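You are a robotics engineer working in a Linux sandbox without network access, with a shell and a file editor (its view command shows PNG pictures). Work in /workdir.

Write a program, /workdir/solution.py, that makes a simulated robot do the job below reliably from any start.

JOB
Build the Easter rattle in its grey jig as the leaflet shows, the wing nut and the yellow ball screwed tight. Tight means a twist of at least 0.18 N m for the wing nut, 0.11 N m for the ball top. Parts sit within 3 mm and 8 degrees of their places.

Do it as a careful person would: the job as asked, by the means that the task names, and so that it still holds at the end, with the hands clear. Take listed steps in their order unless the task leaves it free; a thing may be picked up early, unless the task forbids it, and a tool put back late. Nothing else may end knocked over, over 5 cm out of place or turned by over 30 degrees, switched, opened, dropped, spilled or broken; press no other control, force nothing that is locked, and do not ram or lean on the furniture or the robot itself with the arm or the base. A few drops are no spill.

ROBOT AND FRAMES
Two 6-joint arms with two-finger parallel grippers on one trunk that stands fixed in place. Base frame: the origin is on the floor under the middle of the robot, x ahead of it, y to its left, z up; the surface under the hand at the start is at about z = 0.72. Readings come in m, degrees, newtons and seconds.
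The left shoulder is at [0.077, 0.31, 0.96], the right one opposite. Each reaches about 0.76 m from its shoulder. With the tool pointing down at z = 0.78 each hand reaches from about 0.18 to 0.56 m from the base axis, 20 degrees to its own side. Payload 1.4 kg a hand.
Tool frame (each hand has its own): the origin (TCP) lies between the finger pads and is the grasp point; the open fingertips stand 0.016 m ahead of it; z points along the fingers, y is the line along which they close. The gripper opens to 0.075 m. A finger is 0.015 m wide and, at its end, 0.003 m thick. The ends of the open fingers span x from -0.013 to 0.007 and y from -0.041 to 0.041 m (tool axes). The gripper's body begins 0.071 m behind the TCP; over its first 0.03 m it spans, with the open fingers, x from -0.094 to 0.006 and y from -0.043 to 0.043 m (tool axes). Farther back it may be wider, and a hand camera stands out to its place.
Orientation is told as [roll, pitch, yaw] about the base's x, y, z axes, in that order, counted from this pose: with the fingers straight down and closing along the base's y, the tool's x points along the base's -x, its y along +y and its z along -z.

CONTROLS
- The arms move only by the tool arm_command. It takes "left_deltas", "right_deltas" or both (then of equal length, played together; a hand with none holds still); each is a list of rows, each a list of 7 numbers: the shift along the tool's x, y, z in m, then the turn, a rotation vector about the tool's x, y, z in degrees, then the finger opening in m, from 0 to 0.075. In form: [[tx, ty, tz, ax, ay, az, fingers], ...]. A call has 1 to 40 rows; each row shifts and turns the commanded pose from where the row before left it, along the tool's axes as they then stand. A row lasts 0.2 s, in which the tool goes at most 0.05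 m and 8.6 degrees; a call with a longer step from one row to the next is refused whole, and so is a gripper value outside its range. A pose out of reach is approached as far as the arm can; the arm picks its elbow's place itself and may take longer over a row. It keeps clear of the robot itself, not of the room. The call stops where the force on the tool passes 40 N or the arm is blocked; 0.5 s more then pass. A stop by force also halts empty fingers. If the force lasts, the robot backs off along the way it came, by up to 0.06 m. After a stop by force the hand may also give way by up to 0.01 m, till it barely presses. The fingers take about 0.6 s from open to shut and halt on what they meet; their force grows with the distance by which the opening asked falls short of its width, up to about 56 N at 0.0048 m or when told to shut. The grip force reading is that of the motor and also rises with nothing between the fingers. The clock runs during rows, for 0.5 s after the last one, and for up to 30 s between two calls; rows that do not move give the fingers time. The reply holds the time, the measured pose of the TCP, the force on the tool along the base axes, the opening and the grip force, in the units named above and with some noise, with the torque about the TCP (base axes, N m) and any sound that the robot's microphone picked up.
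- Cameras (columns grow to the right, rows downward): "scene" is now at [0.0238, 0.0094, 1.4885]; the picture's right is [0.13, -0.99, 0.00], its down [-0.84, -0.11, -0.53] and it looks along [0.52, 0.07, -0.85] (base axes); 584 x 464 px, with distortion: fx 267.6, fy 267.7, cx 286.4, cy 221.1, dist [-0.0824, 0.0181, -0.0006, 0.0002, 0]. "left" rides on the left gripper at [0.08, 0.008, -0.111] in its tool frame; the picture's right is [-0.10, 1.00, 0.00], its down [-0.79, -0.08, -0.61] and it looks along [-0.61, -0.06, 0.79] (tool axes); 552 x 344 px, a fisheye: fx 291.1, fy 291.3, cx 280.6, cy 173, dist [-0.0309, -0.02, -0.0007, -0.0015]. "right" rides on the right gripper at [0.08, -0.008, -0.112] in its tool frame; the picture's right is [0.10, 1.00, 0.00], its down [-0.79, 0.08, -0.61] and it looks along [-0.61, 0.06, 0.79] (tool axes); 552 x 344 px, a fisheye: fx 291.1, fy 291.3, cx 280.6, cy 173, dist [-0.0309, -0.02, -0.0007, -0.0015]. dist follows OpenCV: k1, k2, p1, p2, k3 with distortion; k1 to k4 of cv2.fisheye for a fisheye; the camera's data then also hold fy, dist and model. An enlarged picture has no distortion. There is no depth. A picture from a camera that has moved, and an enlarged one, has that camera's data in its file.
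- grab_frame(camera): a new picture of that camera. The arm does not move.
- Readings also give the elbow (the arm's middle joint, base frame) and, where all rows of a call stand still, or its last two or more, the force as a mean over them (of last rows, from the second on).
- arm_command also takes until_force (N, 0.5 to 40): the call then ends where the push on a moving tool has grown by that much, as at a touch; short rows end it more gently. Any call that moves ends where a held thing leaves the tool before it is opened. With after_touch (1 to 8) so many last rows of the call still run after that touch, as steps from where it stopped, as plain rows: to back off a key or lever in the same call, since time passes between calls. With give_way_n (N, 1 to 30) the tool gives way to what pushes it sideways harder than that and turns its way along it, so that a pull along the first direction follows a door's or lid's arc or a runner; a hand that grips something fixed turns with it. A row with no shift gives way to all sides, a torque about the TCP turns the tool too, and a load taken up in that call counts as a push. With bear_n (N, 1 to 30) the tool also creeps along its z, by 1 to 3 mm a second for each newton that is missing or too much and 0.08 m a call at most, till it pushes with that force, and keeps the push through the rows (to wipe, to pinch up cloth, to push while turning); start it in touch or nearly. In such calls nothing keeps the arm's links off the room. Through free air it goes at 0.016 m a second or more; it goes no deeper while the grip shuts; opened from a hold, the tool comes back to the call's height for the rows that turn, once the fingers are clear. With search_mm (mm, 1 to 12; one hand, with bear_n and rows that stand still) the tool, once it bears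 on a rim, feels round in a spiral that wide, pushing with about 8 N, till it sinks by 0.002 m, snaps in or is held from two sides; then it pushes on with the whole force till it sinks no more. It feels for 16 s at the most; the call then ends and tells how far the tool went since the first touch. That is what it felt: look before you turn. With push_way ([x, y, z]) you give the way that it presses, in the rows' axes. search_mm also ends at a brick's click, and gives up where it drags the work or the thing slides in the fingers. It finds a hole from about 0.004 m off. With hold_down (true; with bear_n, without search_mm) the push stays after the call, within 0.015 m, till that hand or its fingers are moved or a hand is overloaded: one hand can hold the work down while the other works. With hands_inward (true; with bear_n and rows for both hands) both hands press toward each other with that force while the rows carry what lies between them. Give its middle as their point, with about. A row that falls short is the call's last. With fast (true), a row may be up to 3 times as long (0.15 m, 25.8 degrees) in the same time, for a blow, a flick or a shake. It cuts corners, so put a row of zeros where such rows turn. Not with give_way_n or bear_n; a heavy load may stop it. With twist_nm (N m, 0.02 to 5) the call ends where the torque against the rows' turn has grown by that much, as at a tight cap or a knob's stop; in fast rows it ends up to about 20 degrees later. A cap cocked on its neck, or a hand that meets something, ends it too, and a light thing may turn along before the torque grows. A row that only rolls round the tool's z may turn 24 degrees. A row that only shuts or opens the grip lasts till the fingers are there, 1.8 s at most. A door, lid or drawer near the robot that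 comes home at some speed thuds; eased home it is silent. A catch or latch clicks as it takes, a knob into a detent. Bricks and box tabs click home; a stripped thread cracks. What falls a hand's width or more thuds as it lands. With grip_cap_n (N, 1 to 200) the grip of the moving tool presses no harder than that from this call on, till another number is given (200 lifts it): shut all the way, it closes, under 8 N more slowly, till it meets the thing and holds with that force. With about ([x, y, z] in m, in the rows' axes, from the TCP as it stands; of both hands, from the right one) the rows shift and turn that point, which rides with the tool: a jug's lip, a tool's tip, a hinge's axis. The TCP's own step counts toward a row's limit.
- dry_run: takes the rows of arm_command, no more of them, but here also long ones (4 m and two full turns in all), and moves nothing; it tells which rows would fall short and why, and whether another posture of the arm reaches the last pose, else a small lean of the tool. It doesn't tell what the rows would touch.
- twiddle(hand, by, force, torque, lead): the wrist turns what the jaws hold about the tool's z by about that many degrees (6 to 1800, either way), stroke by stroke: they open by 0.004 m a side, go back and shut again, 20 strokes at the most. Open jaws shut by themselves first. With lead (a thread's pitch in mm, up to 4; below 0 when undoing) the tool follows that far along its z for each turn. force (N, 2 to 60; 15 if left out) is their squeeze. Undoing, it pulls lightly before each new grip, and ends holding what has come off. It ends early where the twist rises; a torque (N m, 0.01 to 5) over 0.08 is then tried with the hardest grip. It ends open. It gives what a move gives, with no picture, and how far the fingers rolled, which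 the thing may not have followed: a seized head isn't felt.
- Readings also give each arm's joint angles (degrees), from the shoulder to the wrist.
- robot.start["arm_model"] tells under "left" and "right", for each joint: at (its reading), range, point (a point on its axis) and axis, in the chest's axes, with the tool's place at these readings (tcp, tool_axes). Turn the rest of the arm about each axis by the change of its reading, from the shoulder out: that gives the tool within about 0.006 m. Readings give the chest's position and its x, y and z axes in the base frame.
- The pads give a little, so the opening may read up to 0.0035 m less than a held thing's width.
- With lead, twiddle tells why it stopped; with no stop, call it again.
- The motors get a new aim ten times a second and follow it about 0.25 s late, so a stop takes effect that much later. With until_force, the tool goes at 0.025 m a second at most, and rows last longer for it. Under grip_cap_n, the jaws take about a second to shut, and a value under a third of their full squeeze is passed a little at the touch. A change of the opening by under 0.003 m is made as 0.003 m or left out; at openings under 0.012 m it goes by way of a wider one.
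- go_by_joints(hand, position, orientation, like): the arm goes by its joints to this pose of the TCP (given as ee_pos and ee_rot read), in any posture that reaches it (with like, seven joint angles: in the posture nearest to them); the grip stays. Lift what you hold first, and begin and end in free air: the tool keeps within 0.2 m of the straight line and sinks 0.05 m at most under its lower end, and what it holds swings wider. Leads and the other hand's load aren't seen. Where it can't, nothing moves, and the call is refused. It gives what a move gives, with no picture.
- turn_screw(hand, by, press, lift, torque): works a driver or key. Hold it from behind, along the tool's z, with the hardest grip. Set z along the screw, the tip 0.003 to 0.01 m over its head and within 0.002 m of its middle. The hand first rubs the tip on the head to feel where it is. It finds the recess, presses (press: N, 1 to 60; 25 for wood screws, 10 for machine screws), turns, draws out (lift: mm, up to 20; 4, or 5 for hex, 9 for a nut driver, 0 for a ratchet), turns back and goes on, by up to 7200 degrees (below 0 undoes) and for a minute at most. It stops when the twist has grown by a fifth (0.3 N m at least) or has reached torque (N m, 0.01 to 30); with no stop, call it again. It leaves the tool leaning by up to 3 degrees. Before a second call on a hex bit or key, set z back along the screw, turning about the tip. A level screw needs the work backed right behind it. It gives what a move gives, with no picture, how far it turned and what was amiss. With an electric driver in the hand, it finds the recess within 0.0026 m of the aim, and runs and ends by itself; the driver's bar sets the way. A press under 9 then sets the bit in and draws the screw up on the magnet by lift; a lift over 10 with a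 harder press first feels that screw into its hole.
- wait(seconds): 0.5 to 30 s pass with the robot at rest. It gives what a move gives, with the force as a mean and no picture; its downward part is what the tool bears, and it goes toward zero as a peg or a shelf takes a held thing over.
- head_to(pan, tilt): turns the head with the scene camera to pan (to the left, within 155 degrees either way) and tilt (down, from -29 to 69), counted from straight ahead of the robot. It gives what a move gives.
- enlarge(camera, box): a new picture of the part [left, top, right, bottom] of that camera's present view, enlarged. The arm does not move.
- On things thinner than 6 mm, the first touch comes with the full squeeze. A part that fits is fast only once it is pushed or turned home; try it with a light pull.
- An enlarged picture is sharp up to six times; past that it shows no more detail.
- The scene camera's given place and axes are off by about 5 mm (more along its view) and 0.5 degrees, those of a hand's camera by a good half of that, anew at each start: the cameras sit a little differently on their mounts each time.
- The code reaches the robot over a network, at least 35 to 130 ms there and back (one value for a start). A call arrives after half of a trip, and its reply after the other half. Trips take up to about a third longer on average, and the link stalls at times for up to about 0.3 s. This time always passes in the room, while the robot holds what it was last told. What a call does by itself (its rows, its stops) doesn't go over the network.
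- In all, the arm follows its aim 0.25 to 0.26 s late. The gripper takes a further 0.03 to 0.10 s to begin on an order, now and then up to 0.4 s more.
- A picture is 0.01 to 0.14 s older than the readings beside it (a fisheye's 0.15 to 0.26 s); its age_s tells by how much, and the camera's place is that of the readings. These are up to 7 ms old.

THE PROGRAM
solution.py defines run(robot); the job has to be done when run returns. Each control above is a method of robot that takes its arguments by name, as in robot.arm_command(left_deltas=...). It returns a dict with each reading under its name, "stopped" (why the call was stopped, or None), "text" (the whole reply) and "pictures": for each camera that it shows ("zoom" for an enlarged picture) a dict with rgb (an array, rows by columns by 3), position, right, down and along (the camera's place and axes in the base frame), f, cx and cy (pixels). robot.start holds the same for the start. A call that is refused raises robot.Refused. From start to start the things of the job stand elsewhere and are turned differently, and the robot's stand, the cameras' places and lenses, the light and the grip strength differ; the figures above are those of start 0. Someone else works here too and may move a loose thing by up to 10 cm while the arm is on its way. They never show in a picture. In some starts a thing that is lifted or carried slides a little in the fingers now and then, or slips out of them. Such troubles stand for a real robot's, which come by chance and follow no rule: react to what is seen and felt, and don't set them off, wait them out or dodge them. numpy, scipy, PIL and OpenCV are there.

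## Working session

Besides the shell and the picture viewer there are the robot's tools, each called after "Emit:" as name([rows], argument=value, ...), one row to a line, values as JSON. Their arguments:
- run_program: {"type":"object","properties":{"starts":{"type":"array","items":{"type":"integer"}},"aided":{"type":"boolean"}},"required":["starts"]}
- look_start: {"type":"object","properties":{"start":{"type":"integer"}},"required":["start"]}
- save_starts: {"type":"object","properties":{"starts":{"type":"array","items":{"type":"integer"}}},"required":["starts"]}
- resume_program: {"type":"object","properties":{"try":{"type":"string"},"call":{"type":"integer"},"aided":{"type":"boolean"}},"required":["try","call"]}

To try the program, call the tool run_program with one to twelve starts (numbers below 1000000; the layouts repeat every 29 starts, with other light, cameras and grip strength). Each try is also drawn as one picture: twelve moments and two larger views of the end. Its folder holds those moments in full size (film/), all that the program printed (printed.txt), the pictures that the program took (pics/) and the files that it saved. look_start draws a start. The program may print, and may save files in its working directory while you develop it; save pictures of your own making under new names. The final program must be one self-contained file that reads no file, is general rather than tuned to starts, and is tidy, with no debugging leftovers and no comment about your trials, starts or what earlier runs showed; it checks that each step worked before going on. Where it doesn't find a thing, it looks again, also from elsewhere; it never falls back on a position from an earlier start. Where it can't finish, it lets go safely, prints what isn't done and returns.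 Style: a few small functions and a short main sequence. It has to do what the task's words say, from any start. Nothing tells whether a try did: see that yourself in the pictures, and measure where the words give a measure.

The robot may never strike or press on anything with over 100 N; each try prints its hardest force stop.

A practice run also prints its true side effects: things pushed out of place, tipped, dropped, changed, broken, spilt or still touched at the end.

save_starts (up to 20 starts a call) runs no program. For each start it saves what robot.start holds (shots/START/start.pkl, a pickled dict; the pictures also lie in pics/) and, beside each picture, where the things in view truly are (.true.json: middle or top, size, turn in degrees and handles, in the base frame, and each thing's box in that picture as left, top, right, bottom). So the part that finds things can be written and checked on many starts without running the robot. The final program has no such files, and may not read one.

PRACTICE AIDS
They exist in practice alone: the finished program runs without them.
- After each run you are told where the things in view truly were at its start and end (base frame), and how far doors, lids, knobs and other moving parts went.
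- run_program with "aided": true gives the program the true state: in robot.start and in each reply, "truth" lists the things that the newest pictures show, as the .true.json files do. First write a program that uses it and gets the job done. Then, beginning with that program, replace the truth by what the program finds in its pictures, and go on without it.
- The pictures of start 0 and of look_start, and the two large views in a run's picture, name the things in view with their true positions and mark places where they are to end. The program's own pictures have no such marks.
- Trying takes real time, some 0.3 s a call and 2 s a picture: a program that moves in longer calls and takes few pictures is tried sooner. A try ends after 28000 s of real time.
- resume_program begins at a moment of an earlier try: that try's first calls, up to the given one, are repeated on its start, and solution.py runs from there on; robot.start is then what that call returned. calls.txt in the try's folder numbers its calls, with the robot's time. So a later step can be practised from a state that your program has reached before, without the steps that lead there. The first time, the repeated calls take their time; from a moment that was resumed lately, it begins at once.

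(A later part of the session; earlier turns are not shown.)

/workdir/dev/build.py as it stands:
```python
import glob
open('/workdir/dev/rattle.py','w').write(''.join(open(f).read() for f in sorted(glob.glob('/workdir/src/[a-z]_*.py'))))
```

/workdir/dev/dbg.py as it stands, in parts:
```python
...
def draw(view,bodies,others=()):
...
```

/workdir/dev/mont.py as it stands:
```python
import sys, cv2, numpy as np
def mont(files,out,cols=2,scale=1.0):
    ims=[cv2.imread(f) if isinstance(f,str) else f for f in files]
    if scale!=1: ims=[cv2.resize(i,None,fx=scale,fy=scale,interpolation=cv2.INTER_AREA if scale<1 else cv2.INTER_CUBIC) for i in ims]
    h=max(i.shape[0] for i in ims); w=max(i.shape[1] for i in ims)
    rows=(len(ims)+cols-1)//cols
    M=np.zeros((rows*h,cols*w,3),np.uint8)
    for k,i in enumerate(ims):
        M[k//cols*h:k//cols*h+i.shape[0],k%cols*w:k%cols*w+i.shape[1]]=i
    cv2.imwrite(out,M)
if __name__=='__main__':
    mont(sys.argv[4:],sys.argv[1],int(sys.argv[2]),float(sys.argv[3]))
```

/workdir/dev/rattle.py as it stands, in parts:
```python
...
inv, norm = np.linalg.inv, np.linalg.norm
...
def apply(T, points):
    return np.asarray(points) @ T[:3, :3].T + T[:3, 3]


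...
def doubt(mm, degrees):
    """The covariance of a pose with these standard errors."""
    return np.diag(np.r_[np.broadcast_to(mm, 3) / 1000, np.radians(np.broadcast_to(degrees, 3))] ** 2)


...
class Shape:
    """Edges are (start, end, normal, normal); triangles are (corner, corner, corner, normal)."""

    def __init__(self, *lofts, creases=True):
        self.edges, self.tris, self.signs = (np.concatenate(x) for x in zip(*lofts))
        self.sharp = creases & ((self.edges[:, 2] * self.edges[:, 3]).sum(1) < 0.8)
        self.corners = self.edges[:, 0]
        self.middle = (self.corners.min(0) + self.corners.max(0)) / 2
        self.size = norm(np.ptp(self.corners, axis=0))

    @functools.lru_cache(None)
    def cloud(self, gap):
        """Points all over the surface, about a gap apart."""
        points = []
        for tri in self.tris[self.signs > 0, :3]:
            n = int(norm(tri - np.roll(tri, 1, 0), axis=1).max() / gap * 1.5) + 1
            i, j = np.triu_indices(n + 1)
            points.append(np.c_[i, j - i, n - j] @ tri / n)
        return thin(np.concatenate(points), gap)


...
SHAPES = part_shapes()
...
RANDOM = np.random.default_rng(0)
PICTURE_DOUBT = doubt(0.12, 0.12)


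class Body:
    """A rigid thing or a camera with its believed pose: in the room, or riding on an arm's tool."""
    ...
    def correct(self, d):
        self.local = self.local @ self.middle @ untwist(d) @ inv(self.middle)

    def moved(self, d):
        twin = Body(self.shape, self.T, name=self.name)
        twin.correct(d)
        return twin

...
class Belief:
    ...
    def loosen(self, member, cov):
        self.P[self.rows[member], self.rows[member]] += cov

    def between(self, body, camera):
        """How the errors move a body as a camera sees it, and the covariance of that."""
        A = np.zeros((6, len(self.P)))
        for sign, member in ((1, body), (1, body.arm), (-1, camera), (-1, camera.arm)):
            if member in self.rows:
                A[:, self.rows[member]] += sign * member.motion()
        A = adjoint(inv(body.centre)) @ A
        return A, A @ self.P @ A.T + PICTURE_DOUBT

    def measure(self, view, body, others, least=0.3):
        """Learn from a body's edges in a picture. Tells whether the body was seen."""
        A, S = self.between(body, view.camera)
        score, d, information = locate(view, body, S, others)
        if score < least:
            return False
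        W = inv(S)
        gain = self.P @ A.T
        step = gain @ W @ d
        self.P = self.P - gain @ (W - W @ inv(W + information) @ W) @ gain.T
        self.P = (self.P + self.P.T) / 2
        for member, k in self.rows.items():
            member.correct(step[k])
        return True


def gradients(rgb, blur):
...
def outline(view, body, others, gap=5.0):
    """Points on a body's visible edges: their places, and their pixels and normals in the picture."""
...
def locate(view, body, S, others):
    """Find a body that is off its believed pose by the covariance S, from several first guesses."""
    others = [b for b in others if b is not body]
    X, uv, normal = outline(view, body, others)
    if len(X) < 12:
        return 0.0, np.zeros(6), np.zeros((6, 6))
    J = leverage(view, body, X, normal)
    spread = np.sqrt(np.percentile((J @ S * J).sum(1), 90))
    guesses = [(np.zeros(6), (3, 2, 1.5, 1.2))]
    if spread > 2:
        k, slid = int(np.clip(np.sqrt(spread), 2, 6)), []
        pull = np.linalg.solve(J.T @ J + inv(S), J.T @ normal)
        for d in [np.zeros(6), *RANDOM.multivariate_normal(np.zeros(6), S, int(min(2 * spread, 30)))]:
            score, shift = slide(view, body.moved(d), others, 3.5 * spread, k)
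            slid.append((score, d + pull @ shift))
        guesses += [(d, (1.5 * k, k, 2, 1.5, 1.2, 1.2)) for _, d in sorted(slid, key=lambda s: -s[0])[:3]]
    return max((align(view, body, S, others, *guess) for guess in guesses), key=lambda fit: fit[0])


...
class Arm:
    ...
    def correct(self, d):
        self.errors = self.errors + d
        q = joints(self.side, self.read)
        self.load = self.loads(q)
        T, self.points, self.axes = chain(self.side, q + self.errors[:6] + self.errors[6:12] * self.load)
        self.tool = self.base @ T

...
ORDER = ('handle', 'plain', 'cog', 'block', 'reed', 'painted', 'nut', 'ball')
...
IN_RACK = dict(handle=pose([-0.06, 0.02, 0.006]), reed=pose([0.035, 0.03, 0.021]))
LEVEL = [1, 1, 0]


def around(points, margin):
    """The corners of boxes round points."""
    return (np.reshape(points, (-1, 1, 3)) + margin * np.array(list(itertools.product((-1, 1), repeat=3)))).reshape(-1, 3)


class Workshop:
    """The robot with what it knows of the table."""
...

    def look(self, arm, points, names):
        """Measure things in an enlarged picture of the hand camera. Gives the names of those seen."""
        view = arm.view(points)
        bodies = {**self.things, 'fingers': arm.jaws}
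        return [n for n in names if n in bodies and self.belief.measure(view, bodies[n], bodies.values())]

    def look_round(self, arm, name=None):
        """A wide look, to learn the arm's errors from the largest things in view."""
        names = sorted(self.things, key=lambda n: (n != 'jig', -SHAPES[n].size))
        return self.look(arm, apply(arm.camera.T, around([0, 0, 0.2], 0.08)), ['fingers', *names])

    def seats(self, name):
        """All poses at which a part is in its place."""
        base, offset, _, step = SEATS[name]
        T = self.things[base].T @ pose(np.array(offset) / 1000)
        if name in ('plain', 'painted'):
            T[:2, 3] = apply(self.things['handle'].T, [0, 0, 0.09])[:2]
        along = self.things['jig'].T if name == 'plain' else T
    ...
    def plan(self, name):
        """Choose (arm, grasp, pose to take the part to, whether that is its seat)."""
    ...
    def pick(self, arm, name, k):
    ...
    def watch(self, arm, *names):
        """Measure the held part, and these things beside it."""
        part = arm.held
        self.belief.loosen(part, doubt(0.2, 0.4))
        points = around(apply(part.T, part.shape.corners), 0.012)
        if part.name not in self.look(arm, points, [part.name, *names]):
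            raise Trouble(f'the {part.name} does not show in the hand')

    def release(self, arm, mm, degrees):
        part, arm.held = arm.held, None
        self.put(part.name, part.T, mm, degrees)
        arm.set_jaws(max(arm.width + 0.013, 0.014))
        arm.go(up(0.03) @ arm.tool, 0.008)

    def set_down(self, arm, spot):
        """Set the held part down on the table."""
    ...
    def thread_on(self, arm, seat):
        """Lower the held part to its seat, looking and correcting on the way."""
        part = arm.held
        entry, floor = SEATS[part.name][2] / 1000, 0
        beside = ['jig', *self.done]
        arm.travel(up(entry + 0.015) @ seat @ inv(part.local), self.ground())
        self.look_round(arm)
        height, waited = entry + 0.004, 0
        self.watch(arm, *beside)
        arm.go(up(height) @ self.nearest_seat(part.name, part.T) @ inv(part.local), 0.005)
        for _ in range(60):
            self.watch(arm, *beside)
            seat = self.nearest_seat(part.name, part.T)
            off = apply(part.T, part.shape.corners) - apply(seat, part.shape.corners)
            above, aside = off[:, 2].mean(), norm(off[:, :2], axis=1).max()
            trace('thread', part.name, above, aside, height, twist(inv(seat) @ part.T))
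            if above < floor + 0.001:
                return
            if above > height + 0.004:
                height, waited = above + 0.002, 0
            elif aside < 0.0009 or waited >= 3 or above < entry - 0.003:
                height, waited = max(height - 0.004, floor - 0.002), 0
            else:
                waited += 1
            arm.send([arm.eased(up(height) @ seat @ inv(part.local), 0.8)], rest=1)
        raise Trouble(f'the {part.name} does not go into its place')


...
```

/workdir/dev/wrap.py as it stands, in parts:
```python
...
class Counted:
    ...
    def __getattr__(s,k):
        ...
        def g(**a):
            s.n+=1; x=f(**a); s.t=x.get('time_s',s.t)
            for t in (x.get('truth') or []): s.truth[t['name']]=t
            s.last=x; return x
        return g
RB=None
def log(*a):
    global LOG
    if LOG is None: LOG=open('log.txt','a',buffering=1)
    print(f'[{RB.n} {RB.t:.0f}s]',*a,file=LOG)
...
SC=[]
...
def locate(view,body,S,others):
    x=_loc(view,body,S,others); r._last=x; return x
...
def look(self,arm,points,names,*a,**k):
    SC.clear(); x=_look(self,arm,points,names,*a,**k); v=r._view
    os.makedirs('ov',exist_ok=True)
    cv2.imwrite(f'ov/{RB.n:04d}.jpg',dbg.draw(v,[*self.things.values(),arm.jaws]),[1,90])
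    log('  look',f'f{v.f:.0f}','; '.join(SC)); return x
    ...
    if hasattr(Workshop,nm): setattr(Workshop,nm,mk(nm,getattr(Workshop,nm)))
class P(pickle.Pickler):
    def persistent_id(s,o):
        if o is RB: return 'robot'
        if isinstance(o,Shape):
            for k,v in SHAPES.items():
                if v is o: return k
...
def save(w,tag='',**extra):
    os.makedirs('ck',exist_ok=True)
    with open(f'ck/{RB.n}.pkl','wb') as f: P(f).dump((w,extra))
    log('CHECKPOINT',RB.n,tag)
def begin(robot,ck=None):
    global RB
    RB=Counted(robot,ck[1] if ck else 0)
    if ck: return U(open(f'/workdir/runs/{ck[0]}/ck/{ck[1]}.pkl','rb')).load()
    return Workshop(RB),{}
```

View /workdir/runs/010_start7/film.png

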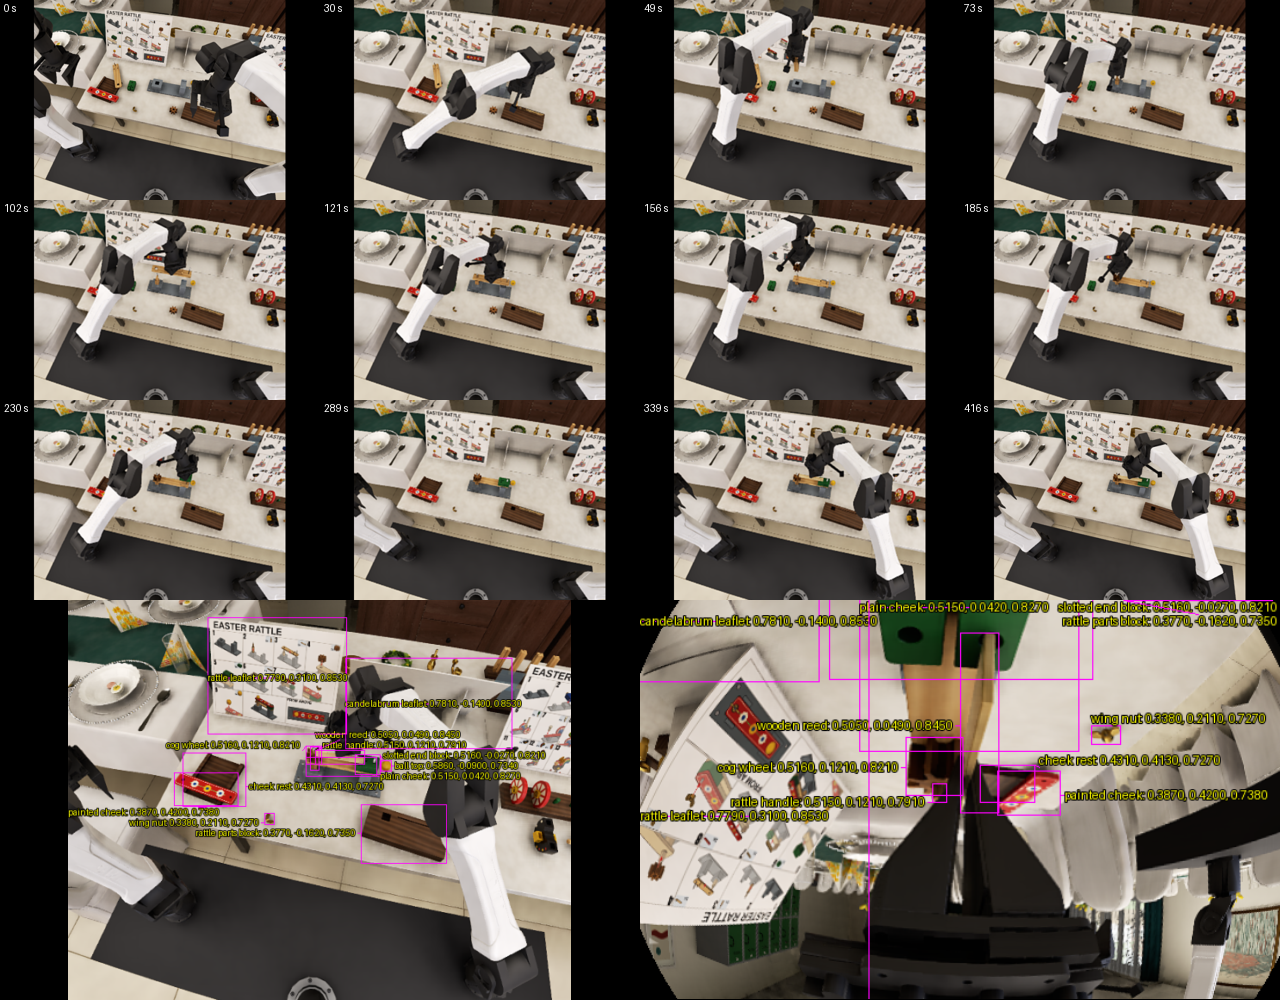

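```bash
cd /workdir/runs/010_start7; grep -n "==\|CHECK" log.txt | tr '\n' ' ' | cut -c1-1500; echo; awk '/== plan reed/{f=1} f' log.txt | grep -v "^\[[0-9]* [0-9]*s\]    l" | cut -c1-190 | head -48
```

```text
1:[0 0s] == survey 2:[0 0s] == park 9:[16 14s] CHECKPOINT 16 survey 10:[16 14s] == plan handle 11:[16 14s] == pick left handle 680 27:[31 43s] CHECKPOINT 31 picked handle 28:[31 43s] == thread_on left  79:[66 70s] == release left  1 82:[68 73s] CHECKPOINT 68 done handle 83:[68 73s] == plan plain 84:[68 73s] == pick left plain 1759 99:[82 92s] CHECKPOINT 82 picked plain 100:[82 92s] == thread_on left  157:[121 127s] == release left  1 160:[123 130s] CHECKPOINT 123 done plain 161:[123 130s] == plan cog 162:[123 130s] == pick left cog 177 176:[136 149s] CHECKPOINT 136 picked cog 177:[136 149s] == thread_on left  243:[181 186s] == release left  1 246:[183 189s] CHECKPOINT 183 done cog 247:[183 189s] == plan block 248:[183 189s] == pick left block 317 264:[198 208s] CHECKPOINT 198 picked block 265:[198 208s] == thread_on left  403:[291 276s] == release left  1 406:[293 279s] CHECKPOINT 293 done block 407:[293 279s] == plan reed 408:[293 279s] == pick right reed 821 428:[312 313s] CHECKPOINT 312 picked reed 429:[312 313s] == thread_on right  621:    log('==',nm,*[x if isinstance(x,(str,int,np.integer)) else getattr(x,'name','') for x in a]); return f(self,*a,**k) 

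[293 279s] == plan reed
[293 279s] == pick right reed 821
[297 291s]    r 1 at [ 224.9 -489.7  969.2] lead [ 0.1  0.  -0.  -0.   0.   0.1] F [ 0.8 -0.4  0.5] M [2. 4. 1.] w27.4 g0   
[298 299s]    r 19 at [ 394.4 -202.5  908.1] lead [-0.2  1.4 -1.1  0.2 -0.   0.3] F [-0.2  0.3 -1. ] M [-1.  0.  0.] w27.4 g0   
[299 301s]    r 5 at [ 396.5 -201.8  825.7] lead [-2.3  0.7 -1.1  0.2  0.1  0.1] F [-0.1  0.2  0.3] M [-3. -2. -2.] w27.4 g0   
[300 301s]   look f413 fingers 0.53 2.2/0.2; jig 0.68 25.7/3.8; rack 0.96 2.5/0.5; plain 0.70 1.0/0.3; painted 0.60 0.4/0.0; rest 0.76 0.1/0.0; reed 0.97 0.0/0.1; block 0.75 0.5/0.5; ball 0.
[301 302s]    r 2 at [ 394.9 -199.8  806.9] lead [-0.1 -1.2 -1.7 -0.4  0.1 -0.4] F [-1.7  0.2  1.2] M [2. 2. 1.] w15.1 g0   
[302 302s]   look f849 fingers 0.55 0.3/0.2; reed 0.86 2.6/0.8
[303 304s]    r 2 at [ 395.5 -201.7  787. ] lead [ 0.   0.7 -2.5 -0.1  0.2 -0. ] F [-3.4  0.4 -1.1] M [-1.  0. -9.] w15.1 g0   
[304 304s]   look f745 fingers 0.70 0.2/0.1; reed 0.81 1.5/0.6
[305 306s]    r 1 at [ 396.6 -200.7  772.2] lead [-0.9  0.6 -1.6 -0.1  0.1 -0. ] F [-0.8 -1.2  0.4] M [ 1.  3. -2.] w15.1 g0   
[306 306s]    r 1 at [ 395.8 -200.2  770.6] lead [-0.8  0.5 -2.1 -0.1  0.2 -0. ] F [ 0.7 -0.1  1.9] M [-3. -2.  2.] w15.5 g0   
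[307 308s]    r 1 at [ 396.  -200.5  770.6] lead [-1.1  0.9 -3.1 -0.1  0.3  0. ] F [-0.3  0.3  1.4] M [-4.  1. -1.] w15.5 g1   
[308 308s]    r 1 at [ 396.  -200.   770.6] lead [-1.2  0.7 -3.9 -0.2  0.3  0.1] F [-1.5 -1.2  2.9] M [ 1. -1.  2.] w15.5 g0   
[309 309s]    r 1 at [ 396.  -200.1  770.5] lead [-1.4  0.6 -4.6 -0.2  0.3  0.3] F [-2.8 -0.4  4.3] M [-2.  2. -2.] w15.5 g0   
[310 310s]    r 0 at [ 395.8 -199.2  770.7] lead [-1.2 -0.3 -4.8 -0.3  0.1  0.1] F [-0.4 -1.6  3.9] M [-6. -5.  9.] w2.2 g57   
[311 313s]    r 2 at [ 394.9 -199.5  803.1] lead [ 1.2  0.3  3.2 -0.  -0.5 -0. ] F [ 0.6 -1.  -1.5] M [ 0. -2.  2.] w2.2 g57   
[312 313s]   look f660 reed 0.80 1.8/0.6
[312 313s] CHECKPOINT 312 picked reed
[312 313s] == thread_on right 
[313 315s]    r 6 at [ 395.3 -199.7  916.2] lead [-0.2  0.1  3.   0.1 -0.4  0.1] F [-0.4  0.3 -0.3] M [1. 1. 6.] w2.2 g57   
[314 320s]    r 20 at [490.7  31.5 885. ] lead [-1.3 -2.3 -6.9 -0.7  0.7  0. ] F [-1.1 -0.5  1.4] M [-2. -2. -4.] w2.2 g57   
[315 321s]    r 1 at [503.2  40.4 886.2] lead [ 3.2 -0.4 -7.5 -0.3 -0.6  0.2] F [-0.8  0.5  1.7] M [-8.  4.  0.] w2.2 g57   
[316 321s]   look f413 fingers 0.49 0.1/0.1; jig 0.56 19.4/1.2; plain 0.46 4.2/0.2; painted 0.34 6.2/1.1; rest! 0.02 0.5/0.1; reed 0.65 0.4/0.3; block! 0.13 1.2/1.0; cog! 0.12 1.0/1.2; nut! 
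[317 321s]   look f652 reed 0.64 0.1/0.4; jig! 0.02 1.6/0.2; plain 0.30 0.2/0.0; cog! 0.07 1.2/2.1; block! 0.16 2.6/2.9
[318 324s]    r 1 at [514.3  40.1 883.2] lead [ -7.8  -0.5 -14.4  -0.8   2.3   0.2] F [3.1 1.3 3.5] M [-27.  -3.  -1.] w2.2 g57   
[319 324s]   look f656 reed 0.68 0.5/0.3; jig! 0.02 0.8/0.1; handle 0.38 0.3/0.0; plain! 0.22 1.8/0.4; cog! 0.13 2.2/1.2; block! 0.12 1.7/0.6
[319 324s] thread reed 45.7 9.4 30.0 [-0.7  9.2 45.7  2.2  1.1 -0.2]
[320 325s]    r 1 at [515.8  40.4 883.3] lead [-4.5 -0.1 -9.  -0.4  1.5  0.2] F [-1.3 -1.3  1.5] M [-8. -6. -5.] w2.2 g57   
[321 325s]   look f654 reed 0.66 0.3/0.1; jig! 0.03 0.1/0.0; plain! 0.25 1.6/0.3; cog! 0.09 1.0/2.2; block! 0.12 3.0/1.5
[321 325s] thread reed 46.0 9.9 47.7 [-0.5  9.8 46.   1.5  0.8 -0.1]
[322 327s]    r 1 at [516.6  40.4 883.2] lead [-4.   0.4 -6.2 -0.2  1.   0.1] F [-11.2  -6.3   0.5] M [-2. -5.  7.] w2.2 g57   
[323 327s]   look f652 reed 0.61 0.5/0.9; jig! 0.03 1.2/0.2; plain! 0.27 0.9/0.2; cog! 0.08 1.6/1.4; block! 0.13 2.5/2.3
[323 327s] thread reed 45.8 10.3 47.7 [-0.6 10.2 45.8  1.3  0.  -0. ]
[324 328s]    r 1 at [516.3  40.1 884.3] lead [-3.1  0.7 -4.4 -0.1  1.   0.1] F [8.8 5.2 1.9] M [-17.  -3.   2.] w2.2 g57   
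[325 328s]   look f655 reed 0.65 0.2/0.4; jig! 0.03 0.4/0.1; plain 0.35 11.7/1.0; cog! 0.07 2.4/1.8; block! 0.10 0.5/1.2
[325 328s] thread reed 56.0 9.9 47.7 [ 5.9  7.9 56.   0.8 -0.4  0. ]
[326 330s]    r 1 at [512.3  35.3 894.3] lead [-1.   1.  -1.3  0.3  0.5 -0.1] F [-0.9 -0.5  0.2] M [-1. -7.  3.] w2.2 g58   
[327 330s]   look f655 reed 0.63 0.6/0.3; jig! 0.00 0.0/0.0; plain 0.57 0.4/0.1; cog! 0.06 2.5/1.1; block! 0.11 0.2/0.7
[327 330s] thread reed 56.0 6.7 58.0 [ 4.5  4.9 56.  -0.5 -0.7  0.1]
[328 332s]    r 1 at [510.1  36.9 894.6] lead [-1.3  0.9  1.3  0.   0.2 -0.2] F [2.8 1.  0.3] M [-14.   1.   0.] w2.2 g57   
[329 332s]   look f658 reed 0.62 0.5/0.3; jig! 0.10 2.8/0.6; plain 0.45 1.8/0.4; cog! 0.05 1.9/0.7; block! 0.11 0.7/0.3
[329 332s] thread reed 54.9 3.0 58.0 [ 1.6  2.1 54.9 -0.6 -0.1  0.1]
[330 333s]    r 1 at [505.2  37.8 894.3] lead [ 0.8  1.9  3.9  0.3 -0.3  0.2] F [2.1 0.5 0.1] M [0. 1. 1.] w2.2 g58   
[331 333s]   look f661 reed 0.63 0.4/0.2; jig! 0.14 0.8/0.3; handle! 0.25 2.2/0.2; plain! 0.25 3.0/0.6; cog! 0.07 2.3/0.5; block! 0.07 0.2/0.8
[331 333s] thread reed 55.3 2.3 58.0 [ 1.2 -1.8 55.3 -0.6 -0.5 -0.2]
[332 335s]    r 1 at [506.7  38.6 898.8] lead [ 0.4  1.8  2.5  0.3 -0.2  0.1] F [-0.5 -0.2 -0.5] M [-2.  3.  0.] w2.2 g57   
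[333 335s]   look f662 reed 0.67 0.2/0.3; jig! 0.09 1.7/0.3; handle 0.37 4.3/0.5; plain! 0.14 1.4/0.6; cog! 0.08 1.2/0.7; block! 0.09 1.6/1.3
```

```bash
cd /workdir/runs/010_start7; awk '/== plan plain/{f=1} /== plan reed/{f=0} f' log.txt | grep "thread \|== pick" | cut -d' ' -f1,4-20 | cut -c1-100
```

```text
[68 pick left plain 1759
[89 plain 59.2 1.7 58.0 [-0.8 -1.4 59.5  0.   0.1  0.2]
[91 plain 55.9 0.6 58.0 [ 0.   0.  55.9 -0.1 -0.   0.2]
[93 plain 53.0 0.8 54.0 [ 0.2 -0.8 53.  -0.3  0.   0.1]
[95 plain 47.7 2.1 50.0 [ 1.  -1.1 47.6 -0.2 -0.  -0.2]
[97 plain 49.0 1.2 46.0 [ 0.9  0.7 48.7  0.2 -0.2 -0.1]
[99 plain 41.7 1.8 42.0 [-0.9 -1.5 41.9 -0.1  0.1 -0. ]
[101 plain 41.9 0.7 38.0 [ 0.2 -0.3 42.   0.2  0.  -0.1]
[103 plain 36.6 0.7 34.0 [-0.1  0.7 36.7  0.3  0.  -0. ]
[105 plain 31.3 0.9 30.0 [ 0.6  0.6 31.4 -0.1  0.1 -0. ]
[107 plain 26.2 0.5 26.0 [ 0.2  0.3 26.6 -0.1  0.2 -0.1]
[109 plain 23.7 1.0 22.0 [-0.4  0.1 24.1 -0.   0.2  0.2]
[111 plain 15.5 2.0 18.0 [ 0.  -2.  15.  -0.3 -0.3 -0. ]
[113 plain 16.4 0.5 14.0 [-0.1  0.4 16.  -0.1 -0.2 -0.1]
[115 plain 11.1 0.9 10.0 [-0.4 -0.5 10.7 -0.2 -0.2 -0.1]
[117 plain 8.5 0.8 6.0 [-0.8  0.1  8.6 -0.   0.1 -0. ]
[119 plain 4.5 0.8 2.0 [-0.1  0.5  4.7 -0.   0.1  0.1]
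[121 plain -0.7 1.1 -2.0 [ 0.8 -0.3 -1.6 -0.2 -0.5 -0.1]
[123 pick left cog 177
[143 cog 49.2 1.0 49.0 [-1.  -0.  49.2  0.2  0.  -0.1]
[145 cog 49.3 1.5 49.0 [-1.2 -0.6 49.3 -0.1  0.2 -0.2]
[147 cog 49.3 1.0 49.0 [-0.9  0.1 49.3 -0.1  0.2 -0.1]
[149 cog 48.9 2.2 49.0 [ 1.9 -0.8 48.9 -0.2 -0.   0.3]
[151 cog 43.3 1.2 45.0 [-1.   0.4 43.3  0.1  0.5  0.2]
[153 cog 43.6 1.3 45.0 [ 0.   1.2 43.6  0.3  0.  -0.2]
[155 cog 44.9 0.6 45.0 [-0.1  0.5 44.9 -0.   0.   0.1]
[157 cog 44.6 0.9 41.0 [ 0.9 -0.  44.6 -0.  -0.2  0.1]
[159 cog 43.0 0.7 41.0 [ 0.6  0.1 43.   0.  -0.2  0.1]
[161 cog 37.8 0.3 37.0 [ 0.1  0.3 37.8  0.1 -0.2  0.1]
[163 cog 35.1 0.3 33.0 [-0.1 -0.  35.1 -0.   0.1 -0.4]
[165 cog 29.9 0.4 29.0 [-0.4 -0.1 29.9  0.   0.1  0. ]
[167 cog 26.6 0.4 25.0 [ 0.2 -0.3 26.6 -0.1 -0.   0. ]
[169 cog 21.6 0.2 21.0 [-0.2 -0.  21.6 -0.1 -0.1  0. ]
[171 cog 18.3 0.4 17.0 [-0.3  0.  18.3 -0.1 -0.1  0. ]
[173 cog 14.3 0.6 13.0 [-0.5 -0.2 14.3  0.   0.  -0. ]
[175 cog 10.0 0.3 9.0 [-0.1 -0.3 10.   0.   0.1 -0. ]
[177 cog 5.1 1.1 5.0 [-1.1  0.1  5.1  0.1  0.1 -0.1]
[179 cog 3.0 0.6 1.0 [-0.5 -0.2  3.   0.1  0.2 -0.1]
[181 cog -0.2 0.5 -2.0 [ 0.1 -0.4 -0.2  0.2  0.3 -0.1]
[183 pick left block 317
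[205 block 45.8 3.0 51.0 [-1.8 -2.5 47.  -0.8  0.5  0. ]
[207 block 51.0 1.0 51.0 [-0.9 -0.7 51.5 -0.   0.2  0.2]
[209 block 51.1 1.0 51.0 [-0.8 -0.9 51.7 -0.   0.2  0.3]
[211 block 50.2 0.6 51.0 [-0.4  0.3 49.9  0.1 -0.2 -0.2]
[213 block 52.6 0.6 47.0 [ 0.2  0.6 51.8  0.2 -0.3  0. ]
[215 block 54.4 1.0 54.6 [ 0.5  0.5 54.   0.3 -0.2  0.1]
[217 block 54.2 0.7 54.6 [-0.1 -0.7 54.2 -0.2  0.   0. ]
[219 block 52.5 0.6 50.6 [-0.2  0.  52.7 -0.2  0.1 -0.2]
[221 block 48.4 0.7 46.6 [ 0.6  0.4 47.5  0.4 -0.4  0. ]
[223 block 48.5 1.0 42.6 [ 0.7  0.8 47.7  0.2 -0.3  0. ]
[225 block 48.6 1.1 50.5 [ 1.   0.7 48.5  0.  -0.  -0.1]
[227 block 48.7 0.9 50.5 [ 0.4  0.7 48.2  0.2 -0.2  0. ]
[229 block 48.7 0.4 46.5 [-0.1 -0.3 48.3 -0.1 -0.1 -0. ]
[231 block 48.5 0.4 42.5 [ 0.  -0.3 48.2 -0.1 -0.1 -0. ]
[233 block 48.6 0.3 50.5 [-0.1 -0.3 48.3 -0.1 -0.1 -0. ]
[235 block 48.5 0.6 46.5 [ 0.2 -0.3 48.3  0.1 -0.1 -0. ]
[237 block 48.6 0.4 42.5 [-0.  -0.4 48.2  0.1 -0.1 -0. ]
[239 block 48.8 0.3 50.6 [-0.1 -0.2 49.1 -0.4  0.1 -0. ]
[241 block 48.7 0.2 46.6 [ 0.  -0.1 48.7 -0.2  0.  -0. ]
[243 block 48.8 0.4 42.6 [-0.2 -0.2 48.3  0.2 -0.2 -0. ]
[245 block 48.7 0.4 50.8 [-0.1 -0.2 48.2  0.2 -0.2 -0. ]
[247 block 48.7 0.4 46.8 [ 0.1 -0.8 48.8 -0.1  0.   0.2]
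[249 block 48.9 0.3 42.8 [-0.1 -0.7 49.8  0.   0.4  0.2]
[251 block 48.1 1.5 50.9 [ 0.8  1.6 48.8  0.3  0.2 -0.2]
[253 block 47.8 1.9 50.9 [ 1.5  1.5 48.6  0.4  0.3 -0.2]
[255 block 47.6 1.5 50.9 [ 0.2 -1.  48.5 -0.3  0.3 -0.1]
[257 block 47.1 1.4 50.9 [-0.1 -1.3 48.7 -0.8  0.7 -0. ]
[259 block 40.9 2.3 46.9 [-1.8 -1.7 42.  -0.6  0.4  0.1]
[261 block 42.5 0.8 42.9 [-0.7 -0.3 43.1 -0.1  0.2  0.1]
[263 block 37.6 1.4 38.9 [-1.1 -1.1 38.6 -0.3  0.4  0.2]
[265 block 37.1 0.5 34.9 [-0.4 -0.2 37.2  0.   0.   0. ]
[267 block 33.6 0.4 30.9 [-0.3  0.1 33.6  0.   0.   0. ]
[269 block 27.2 0.8 26.9 [-0.6 -0.7 27.4  0.1  0.1  0.1]
[271 block 25.2 0.5 22.9 [-0.4  0.1 25.3  0.2  0.  -0.1]
[273 block 22.1 0.2 18.9 [-0.1  0.2 22.4  0.2  0.1 -0. ]
[275 block 19.5 0.8 14.9 [ 0.3  0.5 19.8  0.2  0.1  0.1]
[277 block 18.9 0.2 21.5 [-0.1 -0.2 18.8 -0.1 -0.1  0. ]
[279 block 18.3 0.3 17.5 [ 0.1 -0.2 18.3 -0.   0.  -0. ]
[281 block 13.3 0.8 13.5 [-0.6 -0.9 13.5 -0.1  0.1  0.2]
[283 block 12.9 0.4 9.5 [-0.3 -0.3 12.9 -0.1  0.  -0. ]
[285 block 8.2 0.3 5.5 [-0.2 -0.   8.1 -0.1 -0.   0. ]
[287 block 1.9 0.3 1.5 [ 0.   0.   2.  -0.1  0. 
[289 block 1.0 0.5 -2.0 [-0.3  0.5  0.9  0.1 -0.  -0.1]
[291 block 1.0 0.4 -2.0 [-0.3  0.4  0.7  0.4 -0.1 -0. ]
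```

```bash
cd /workdir/runs/010_start7; python ../../dev/mont.py /tmp/a.png 3 0.9 ov/0300.jpg ov/0316.jpg ov/0317.jpg ov/0203.jpg ov/0231.jpg ov/0291.jpg; sed -n '265,275p;305,312p' log.txt | cut -c1-220
```

```text
[198 208s] == thread_on left 
[199 210s]    l 7 at [462.5 278.5 909.4] lead [ 1.9 -0.1  4.5 -0.  -0.6  0.1] F [-4.1  1.3 -2.3] M [  2. -12.   0.] w38.9 g57   
[200 215s]    l 19 at [510.1 -16.9 911.5] lead [-1.5 -1.3  1.6 -0.3 -0.1 -0.5] F [ 0.8 -0.4 -0.4] M [-1.  1.  0.] w38.9 g57   
[201 216s]    l 2 at [507.1 -16.5 885. ] lead [ 1.6 -1.5  6.5 -0.6 -0.7 -0.3] F [ 9.6 -4.9  0.8] M [2. 5. 4.] w38.9 g57   
[202 216s]   look f413 fingers 0.51 0.1/0.0; jig 0.67 5.5/0.8; rack 0.80 1.8/0.3; plain 0.50 2.3/0.5; reed 0.67 0.0/0.0; block 0.71 0.2/0.1; ball 0.53 0.7/0.5
[203 216s]   look f768 block 0.66 0.1/0.1; jig 0.61 0.5/0.2; plain 0.51 1.3/0.7
[204 218s]    l 1 at [506.4 -16.3 874.4] lead [ 1.5 -1.7  6.4 -0.5 -0.7 -0.1] F [ 2.3 -1.1  1.4] M [ 9.  6. 10.] w38.9 g57   
[205 218s]   look f768 block 0.66 0.1/0.2; jig 0.66 1.3/0.2; plain! 0.24 0.3/0.2
[205 218s] thread block 45.8 3.0 51.0 [-1.8 -2.5 47.  -0.8  0.5  0. ]
[206 219s]    l 1 at [507.4 -17.7 880. ] lead [ 1.4 -1.3  4.3 -0.5 -0.6 -0.1] F [-0.7  1.  -0.8] M [-2. -1. -3.] w38.9 g56   
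[207 219s]   look f768 block 0.66 0.0/0.1; jig 0.65 1.1/0.2; plain! 0.21 0.5/0.3
[227 232s]   look f768 block 0.64 0.0/0.0; jig 0.68 0.6/0.1; plain! 0.22 0.4/0.4
[227 232s] thread block 48.7 0.9 50.5 [ 0.4  0.7 48.2  0.2 -0.2  0. ]
[228 234s]    l 1 at [507.5 -17.8 877.5] lead [-1.3  1.4 -5.   0.7  0.4  0.1] F [-2.9  1.4  0.9] M [-3. -1.  2.] w38.9 g57   
[229 234s]   look f768 block 0.64 0.0/0.0; jig 0.69 0.3/0.1; plain! 0.23 0.4/0.2
[229 234s] thread block 48.7 0.4 46.5 [-0.1 -0.3 48.3 -0.1 -0.1 -0. ]
[230 235s]    l 1 at [507.4 -18.2 877.4] lead [-1.2  1.6 -8.2  0.8  0.4  0.1] F [0.5 1.2 0.8] M [ 2.  3. -1.] w38.9 g57   
[231 235s]   look f768 block 0.65 0.0/0.0; jig 0.69 0.2/0.0; plain! 0.24 0.4/0.2
[231 235s] thread block 48.5 0.4 42.5 [ 0.  -0.3 48.2 -0.1 -0.1 -0. ]
```

View /tmp/a.png

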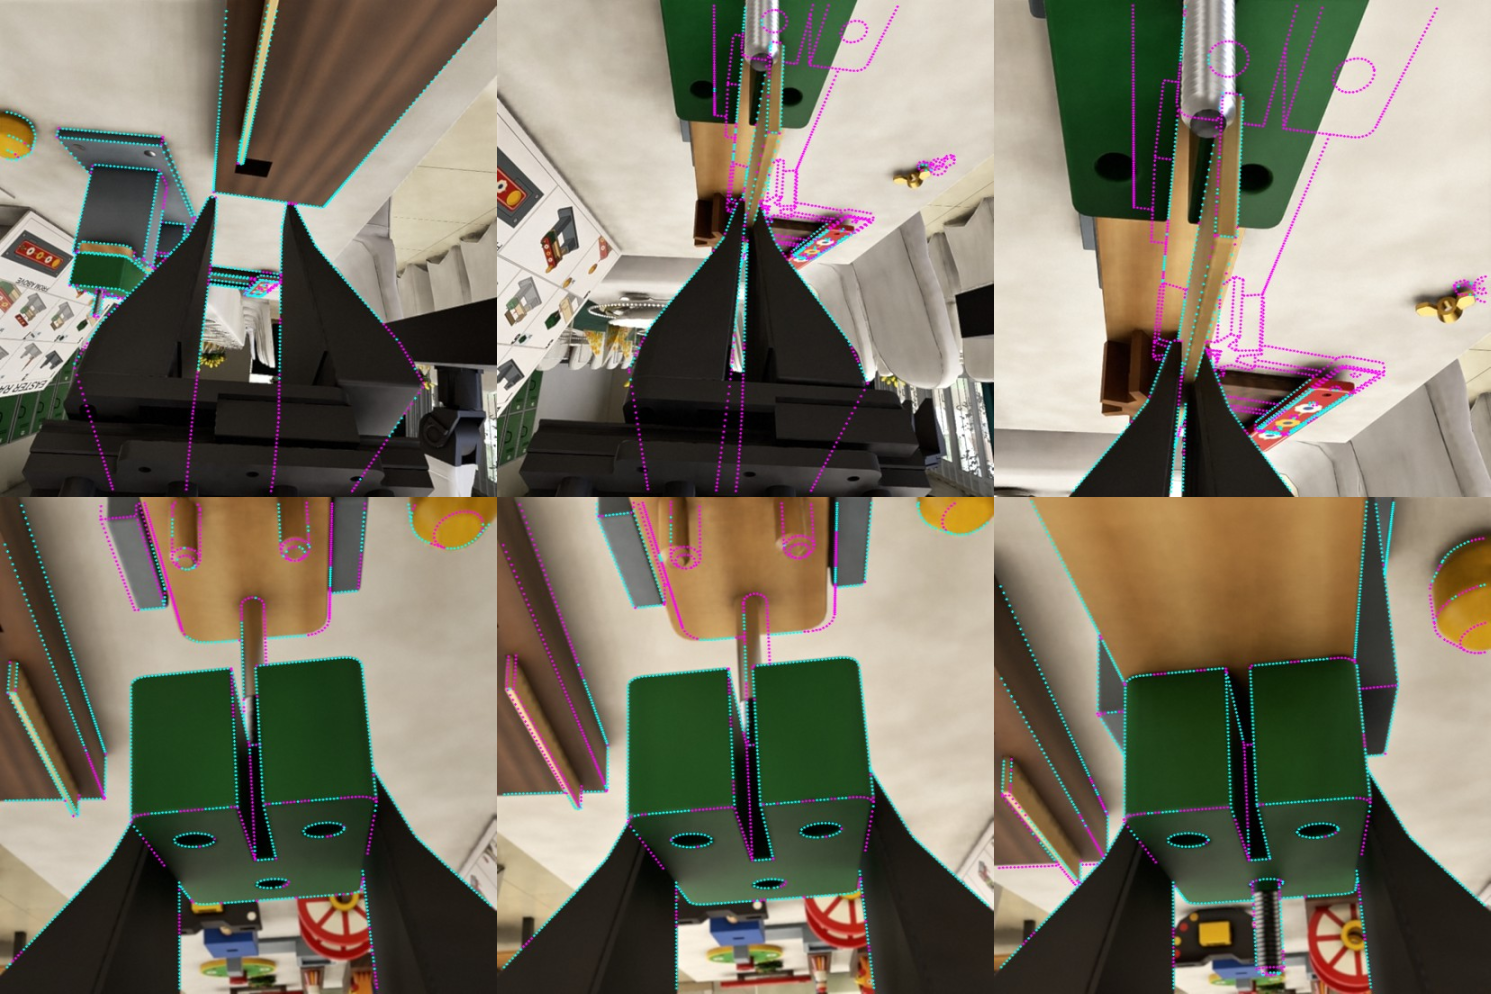

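```bash
cd /workdir/runs/010_start7; sed -n '39,41p' calls.txt | cut -c1-400; ls . | head -20; ls pics | wc -l; ls pics | sed -n 100,104p; cat pics/$(ls pics | grep json | sed -n 50p) | cut -c1-600
```

```text
39 54.5 s arm_command
40 54.6 s enlarge
41 55.6 s arm_command
calls.txt
ck
film
film.png
log.txt
ov
pics
printed.txt
solution.py
398
124_zoom.png
126_zoom.json
126_zoom.png
128_zoom.json
128_zoom.png
{"position": [0.5193, 0.1577, 0.9109], "right": [0.9944, -0.0747, 0.0755], "down": [-0.1009, -0.4447, 0.89], "along": [-0.0329, -0.8925, -0.4498], "f": 403.0, "cx": 360.0, "cy": 345.0, "age_s": 0.201}
```

```bash
cd /workdir; python - <<'EOF'
import re
def sub(f,a,b,n=1):
    s=open(f).read(); assert a in s,(f,a); open(f,'w').write(s.replace(a,b) if n==0 else s.replace(a,b,n))
open('dev/ed.py','w').write('''def sub(f,a,b):
    f='/workdir/src/'+[x for x in ('a_geometry','b_vision','c_plan','d_arm','e_task') if x[0]==f][0]+'.py' if len(f)==1 else f
    s=open(f).read(); assert s.count(a)==1,(f,s.count(a),a); open(f,'w').write(s.replace(a,b))
''')
import sys; sys.path.insert(0,'dev')
from ed import sub
sub('a','''    @functools.lru_cache(None)
    def cloud(self, gap):''','''    def placed(self, T):
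        """Edges, triangles and signs in another frame."""
        edges, tris = self.edges @ T[:3, :3].T, self.tris @ T[:3, :3].T
        edges[:, :2] += T[:3, 3]
        tris[:, :3] += T[:3, 3]
        return edges, tris, self.signs

    @functools.lru_cache(None)
    def cloud(self, gap):''')
sub('b','''        twin = Body(self.shape, self.T, name=self.name)
        twin.correct(d)''','''        twin = Body(self.shape, self.T, name=self.name)
        twin.middle = self.middle
        twin.correct(d)''')
sub('b','''        return A, A @ self.P @ A.T + PICTURE_DOUBT

    def measure(self, view, body, others, least=0.3):
        """Learn from a body's edges in a picture. Tells whether the body was seen."""
        A, S = self.between(body, view.camera)
        score, d, information = locate(view, body, S, others)
        if score < least:
            return False
        W = inv(S)''','''        return A, A @ self.P @ A.T

    def measure(self, view, body, others, drift=0, fixed=()):
        """Learn from a body's edges in a picture. Tells whether the body was seen.

        The body may have moved by the covariance drift. The edges of bodies fixed to it help to find it.
        """
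        A, S = self.between(body, view.camera)
        S = S + drift + (doubt(0.8, 0.5) if fixed else doubt(0.12, 0.12))
        whole = body.moved(np.zeros(6))
        if fixed:
            whole.shape = Shape(*[b.shape.placed(inv(body.T) @ b.T) for b in (body, *fixed)])
        score, d, information = locate(view, whole, S, [b for b in others if b not in (body, *fixed)])
        if score < 0.3:
            return False
        if body in self.rows:
            self.loosen(body, drift)
        W = inv(S)''')
sub('b','''PICTURE_DOUBT = doubt(0.12, 0.12)
''','')
sub('b','''    others = [b for b in others if b is not body]
''','')
sub('e','''    def look(self, arm, points, names):
        """Measure things in an enlarged picture of the hand camera. Gives the names of those seen."""
        view = arm.view(points)
        bodies = {**self.things, 'fingers': arm.jaws}
        return [n for n in names if n in bodies and self.belief.measure(view, bodies[n], bodies.values())]

    def look_round(self, arm, name=None):
        """A wide look, to learn the arm's errors from the largest things in view."""
        names = sorted(self.things, key=lambda n: (n != 'jig', -SHAPES[n].size))
        return self.look(arm, apply(arm.camera.T, around([0, 0, 0.2], 0.08)), ['fingers', *names])
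''','''    def look(self, arm, points, names):
        """Measure things in an enlarged picture of the hand camera. Gives the names of those seen."""
        view = arm.view(points)
        bodies = {**self.things, 'fingers': arm.jaws}
        drift = dict(jig=0, fingers=0)
        return [n for n in names if self.belief.measure(view, bodies[n], bodies.values(), drift.get(n, doubt(0.4, 0.3)))]

    def look_round(self, arm):
        """A wide look, to learn the arm's errors from what shows best."""
        view = arm.view(apply(arm.camera.T, around([0, 0, 0.2], 0.08)))
        bodies, built = [*self.things.values(), arm.jaws], [self.things[n] for n in self.done]
        showing = {b: len(outline(view, b, [o for o in bodies if o is not b])[0]) for b in bodies}
        showing[self.things['jig']] += sum(showing.pop(b) for b in built)
        for body in sorted(showing, key=lambda b: (not b.arm, -showing[b])):
            if showing[body] > 40:
                self.belief.measure(view, body, bodies, fixed=built if body.name == 'jig' else ())
''')
sub('e','''        self.belief.loosen(part, doubt(0.2, 0.4))
''','')
sub('e',"beside = ['jig', *self.done]","beside = BESIDE[part.name]")
sub('e',"LEVEL = [1, 1, 0]\n","""BESIDE = dict(handle=['jig'], plain=['jig', 'handle'], cog=['plain', 'handle'], block=['plain'], reed=['plain', 'block', 'cog'],
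              painted=['plain', 'block', 'cog', 'handle'], nut=['block', 'painted', 'plain'], ball=['cog', 'painted', 'handle'])
""")
sub('dev/wrap.py',"    return x\nArm.send=send","    DATA.append((RB.n,self.side,self.aim,self.read,R[n+'_ft_force'],R[n+'_wrist_torque'],bool(self.held)))\n    return x\nArm.send=send")
sub('dev/wrap.py',"SC=[]\n","SC=[];DATA=[]\nimport atexit\ndef dump(): pickle.dump(DATA,open('data.pkl','wb'))\n")
sub('dev/wrap.py',"class P(pickle.Pickler):","""_lr=Workshop.look_round
def look_round(self,arm):
    SC.clear(); x=_lr(self,arm); v=r._view; os.makedirs('ov',exist_ok=True)
    cv2.imwrite(f'ov/{RB.n:04d}.jpg',dbg.draw(v,[*self.things.values(),arm.jaws]),[1,90])
    log('  round','; '.join(SC)); return x
Workshop.look_round=look_round
class P(pickle.Pickler):""")
EOF
cat > solution.py <<'EOF'
import sys
sys.path.insert(0,'/workdir/dev')
from wrap import *
def run(robot):
    w,x=begin(robot,('010_start7',312))
    try:
        arm=w.arms[x['side']]
        w.thread_on(arm,x['T']); w.release(arm,0.7,1); w.done.append('reed'); save(w,'done reed')
        for name in ORDER[5:6]:
            for hop in range(3):
                arm,k,T,seat=w.plan(name)
                w.pick(arm,name,k); save(w,'picked '+name,side=arm.side,T=T)
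                if seat:
                    w.thread_on(arm,T); w.release(arm,0.7,1); w.done.append(name); break
                w.set_down(arm,T)
            save(w,'done '+name)
    except Exception: log(traceback.format_exc())
    dump()
EOF
cd dev; python build.py
```

```text
(no output)
```

Emit:
resume_program(try="010_start7", call=312)

```text
start 7: the program ran to its end; ended at 409 s after 92 calls; force stops 0; side effects: none; picture: runs/011_start7/film.png
truly, at the start (base frame, m): rattle handle middle [0.405, -0.107, 0.789], turned -97.0 degrees; plain cheek middle [0.54, 0.39, 0.756], turned 27.0 degrees; cog wheel middle [0.379, -0.002, 0.732], turned 46.0 degrees; slotted end block middle [0.483, 0.271, 0.733], turned 2.0 degrees; wooden reed middle [0.402, -0.202, 0.753], turned -97.0 degrees; painted cheek middle [0.387, 0.42, 0.738], turned -99.0 degrees; wing nut middle [0.338, 0.211, 0.727], turned 41.0 degrees; ball top middle [0.586, -0.09, 0.734], turned 65.0 degrees; rattle parts block middle [0.377, -0.164, 0.735], turned -97.0 degrees; cheek rest middle [0.431, 0.413, 0.727], turned -99.0 degrees
truly, at the end (base frame, m): rattle handle middle [0.515, 0.12, 0.791], turned -90.0 degrees; plain cheek middle [0.515, 0.041, 0.827], turned -90.0 degrees; cog wheel middle [0.515, 0.119, 0.821], turned 0.0 degrees; slotted end block middle [0.515, -0.029, 0.821], turned -90.0 degrees; wooden reed middle [0.515, 0.038, 0.82], turned -90.0 degrees; painted cheek middle [0.515, 0.041, 0.837], turned -90.0 degrees; wing nut middle [0.338, 0.211, 0.727], turned 41.0 degrees; ball top middle [0.586, -0.09, 0.734], turned 65.0 degrees; rattle parts block middle [0.377, -0.162, 0.735], turned -97.0 degrees; rooster body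 middle [0.437, -0.545, 0.746], turned -90.0 degrees; candelabrum leaflet middle [0.781, -0.14, 0.853], turned 90.0 degrees; rattle leaflet middle [0.779, 0.31, 0.853], turned -90.0 degrees; axle block middle [0.44, -0.69, 0.741], turned -90.0 degrees; cart wheel middle [0.56, -0.47, 0.769], turned -90.0 degrees; cart wheel middle [0.56, -0.535, 0.769], turned -90.0 degrees; cheek rest middle [0.431, 0.413, 0.727], turned -99.0 degrees
```

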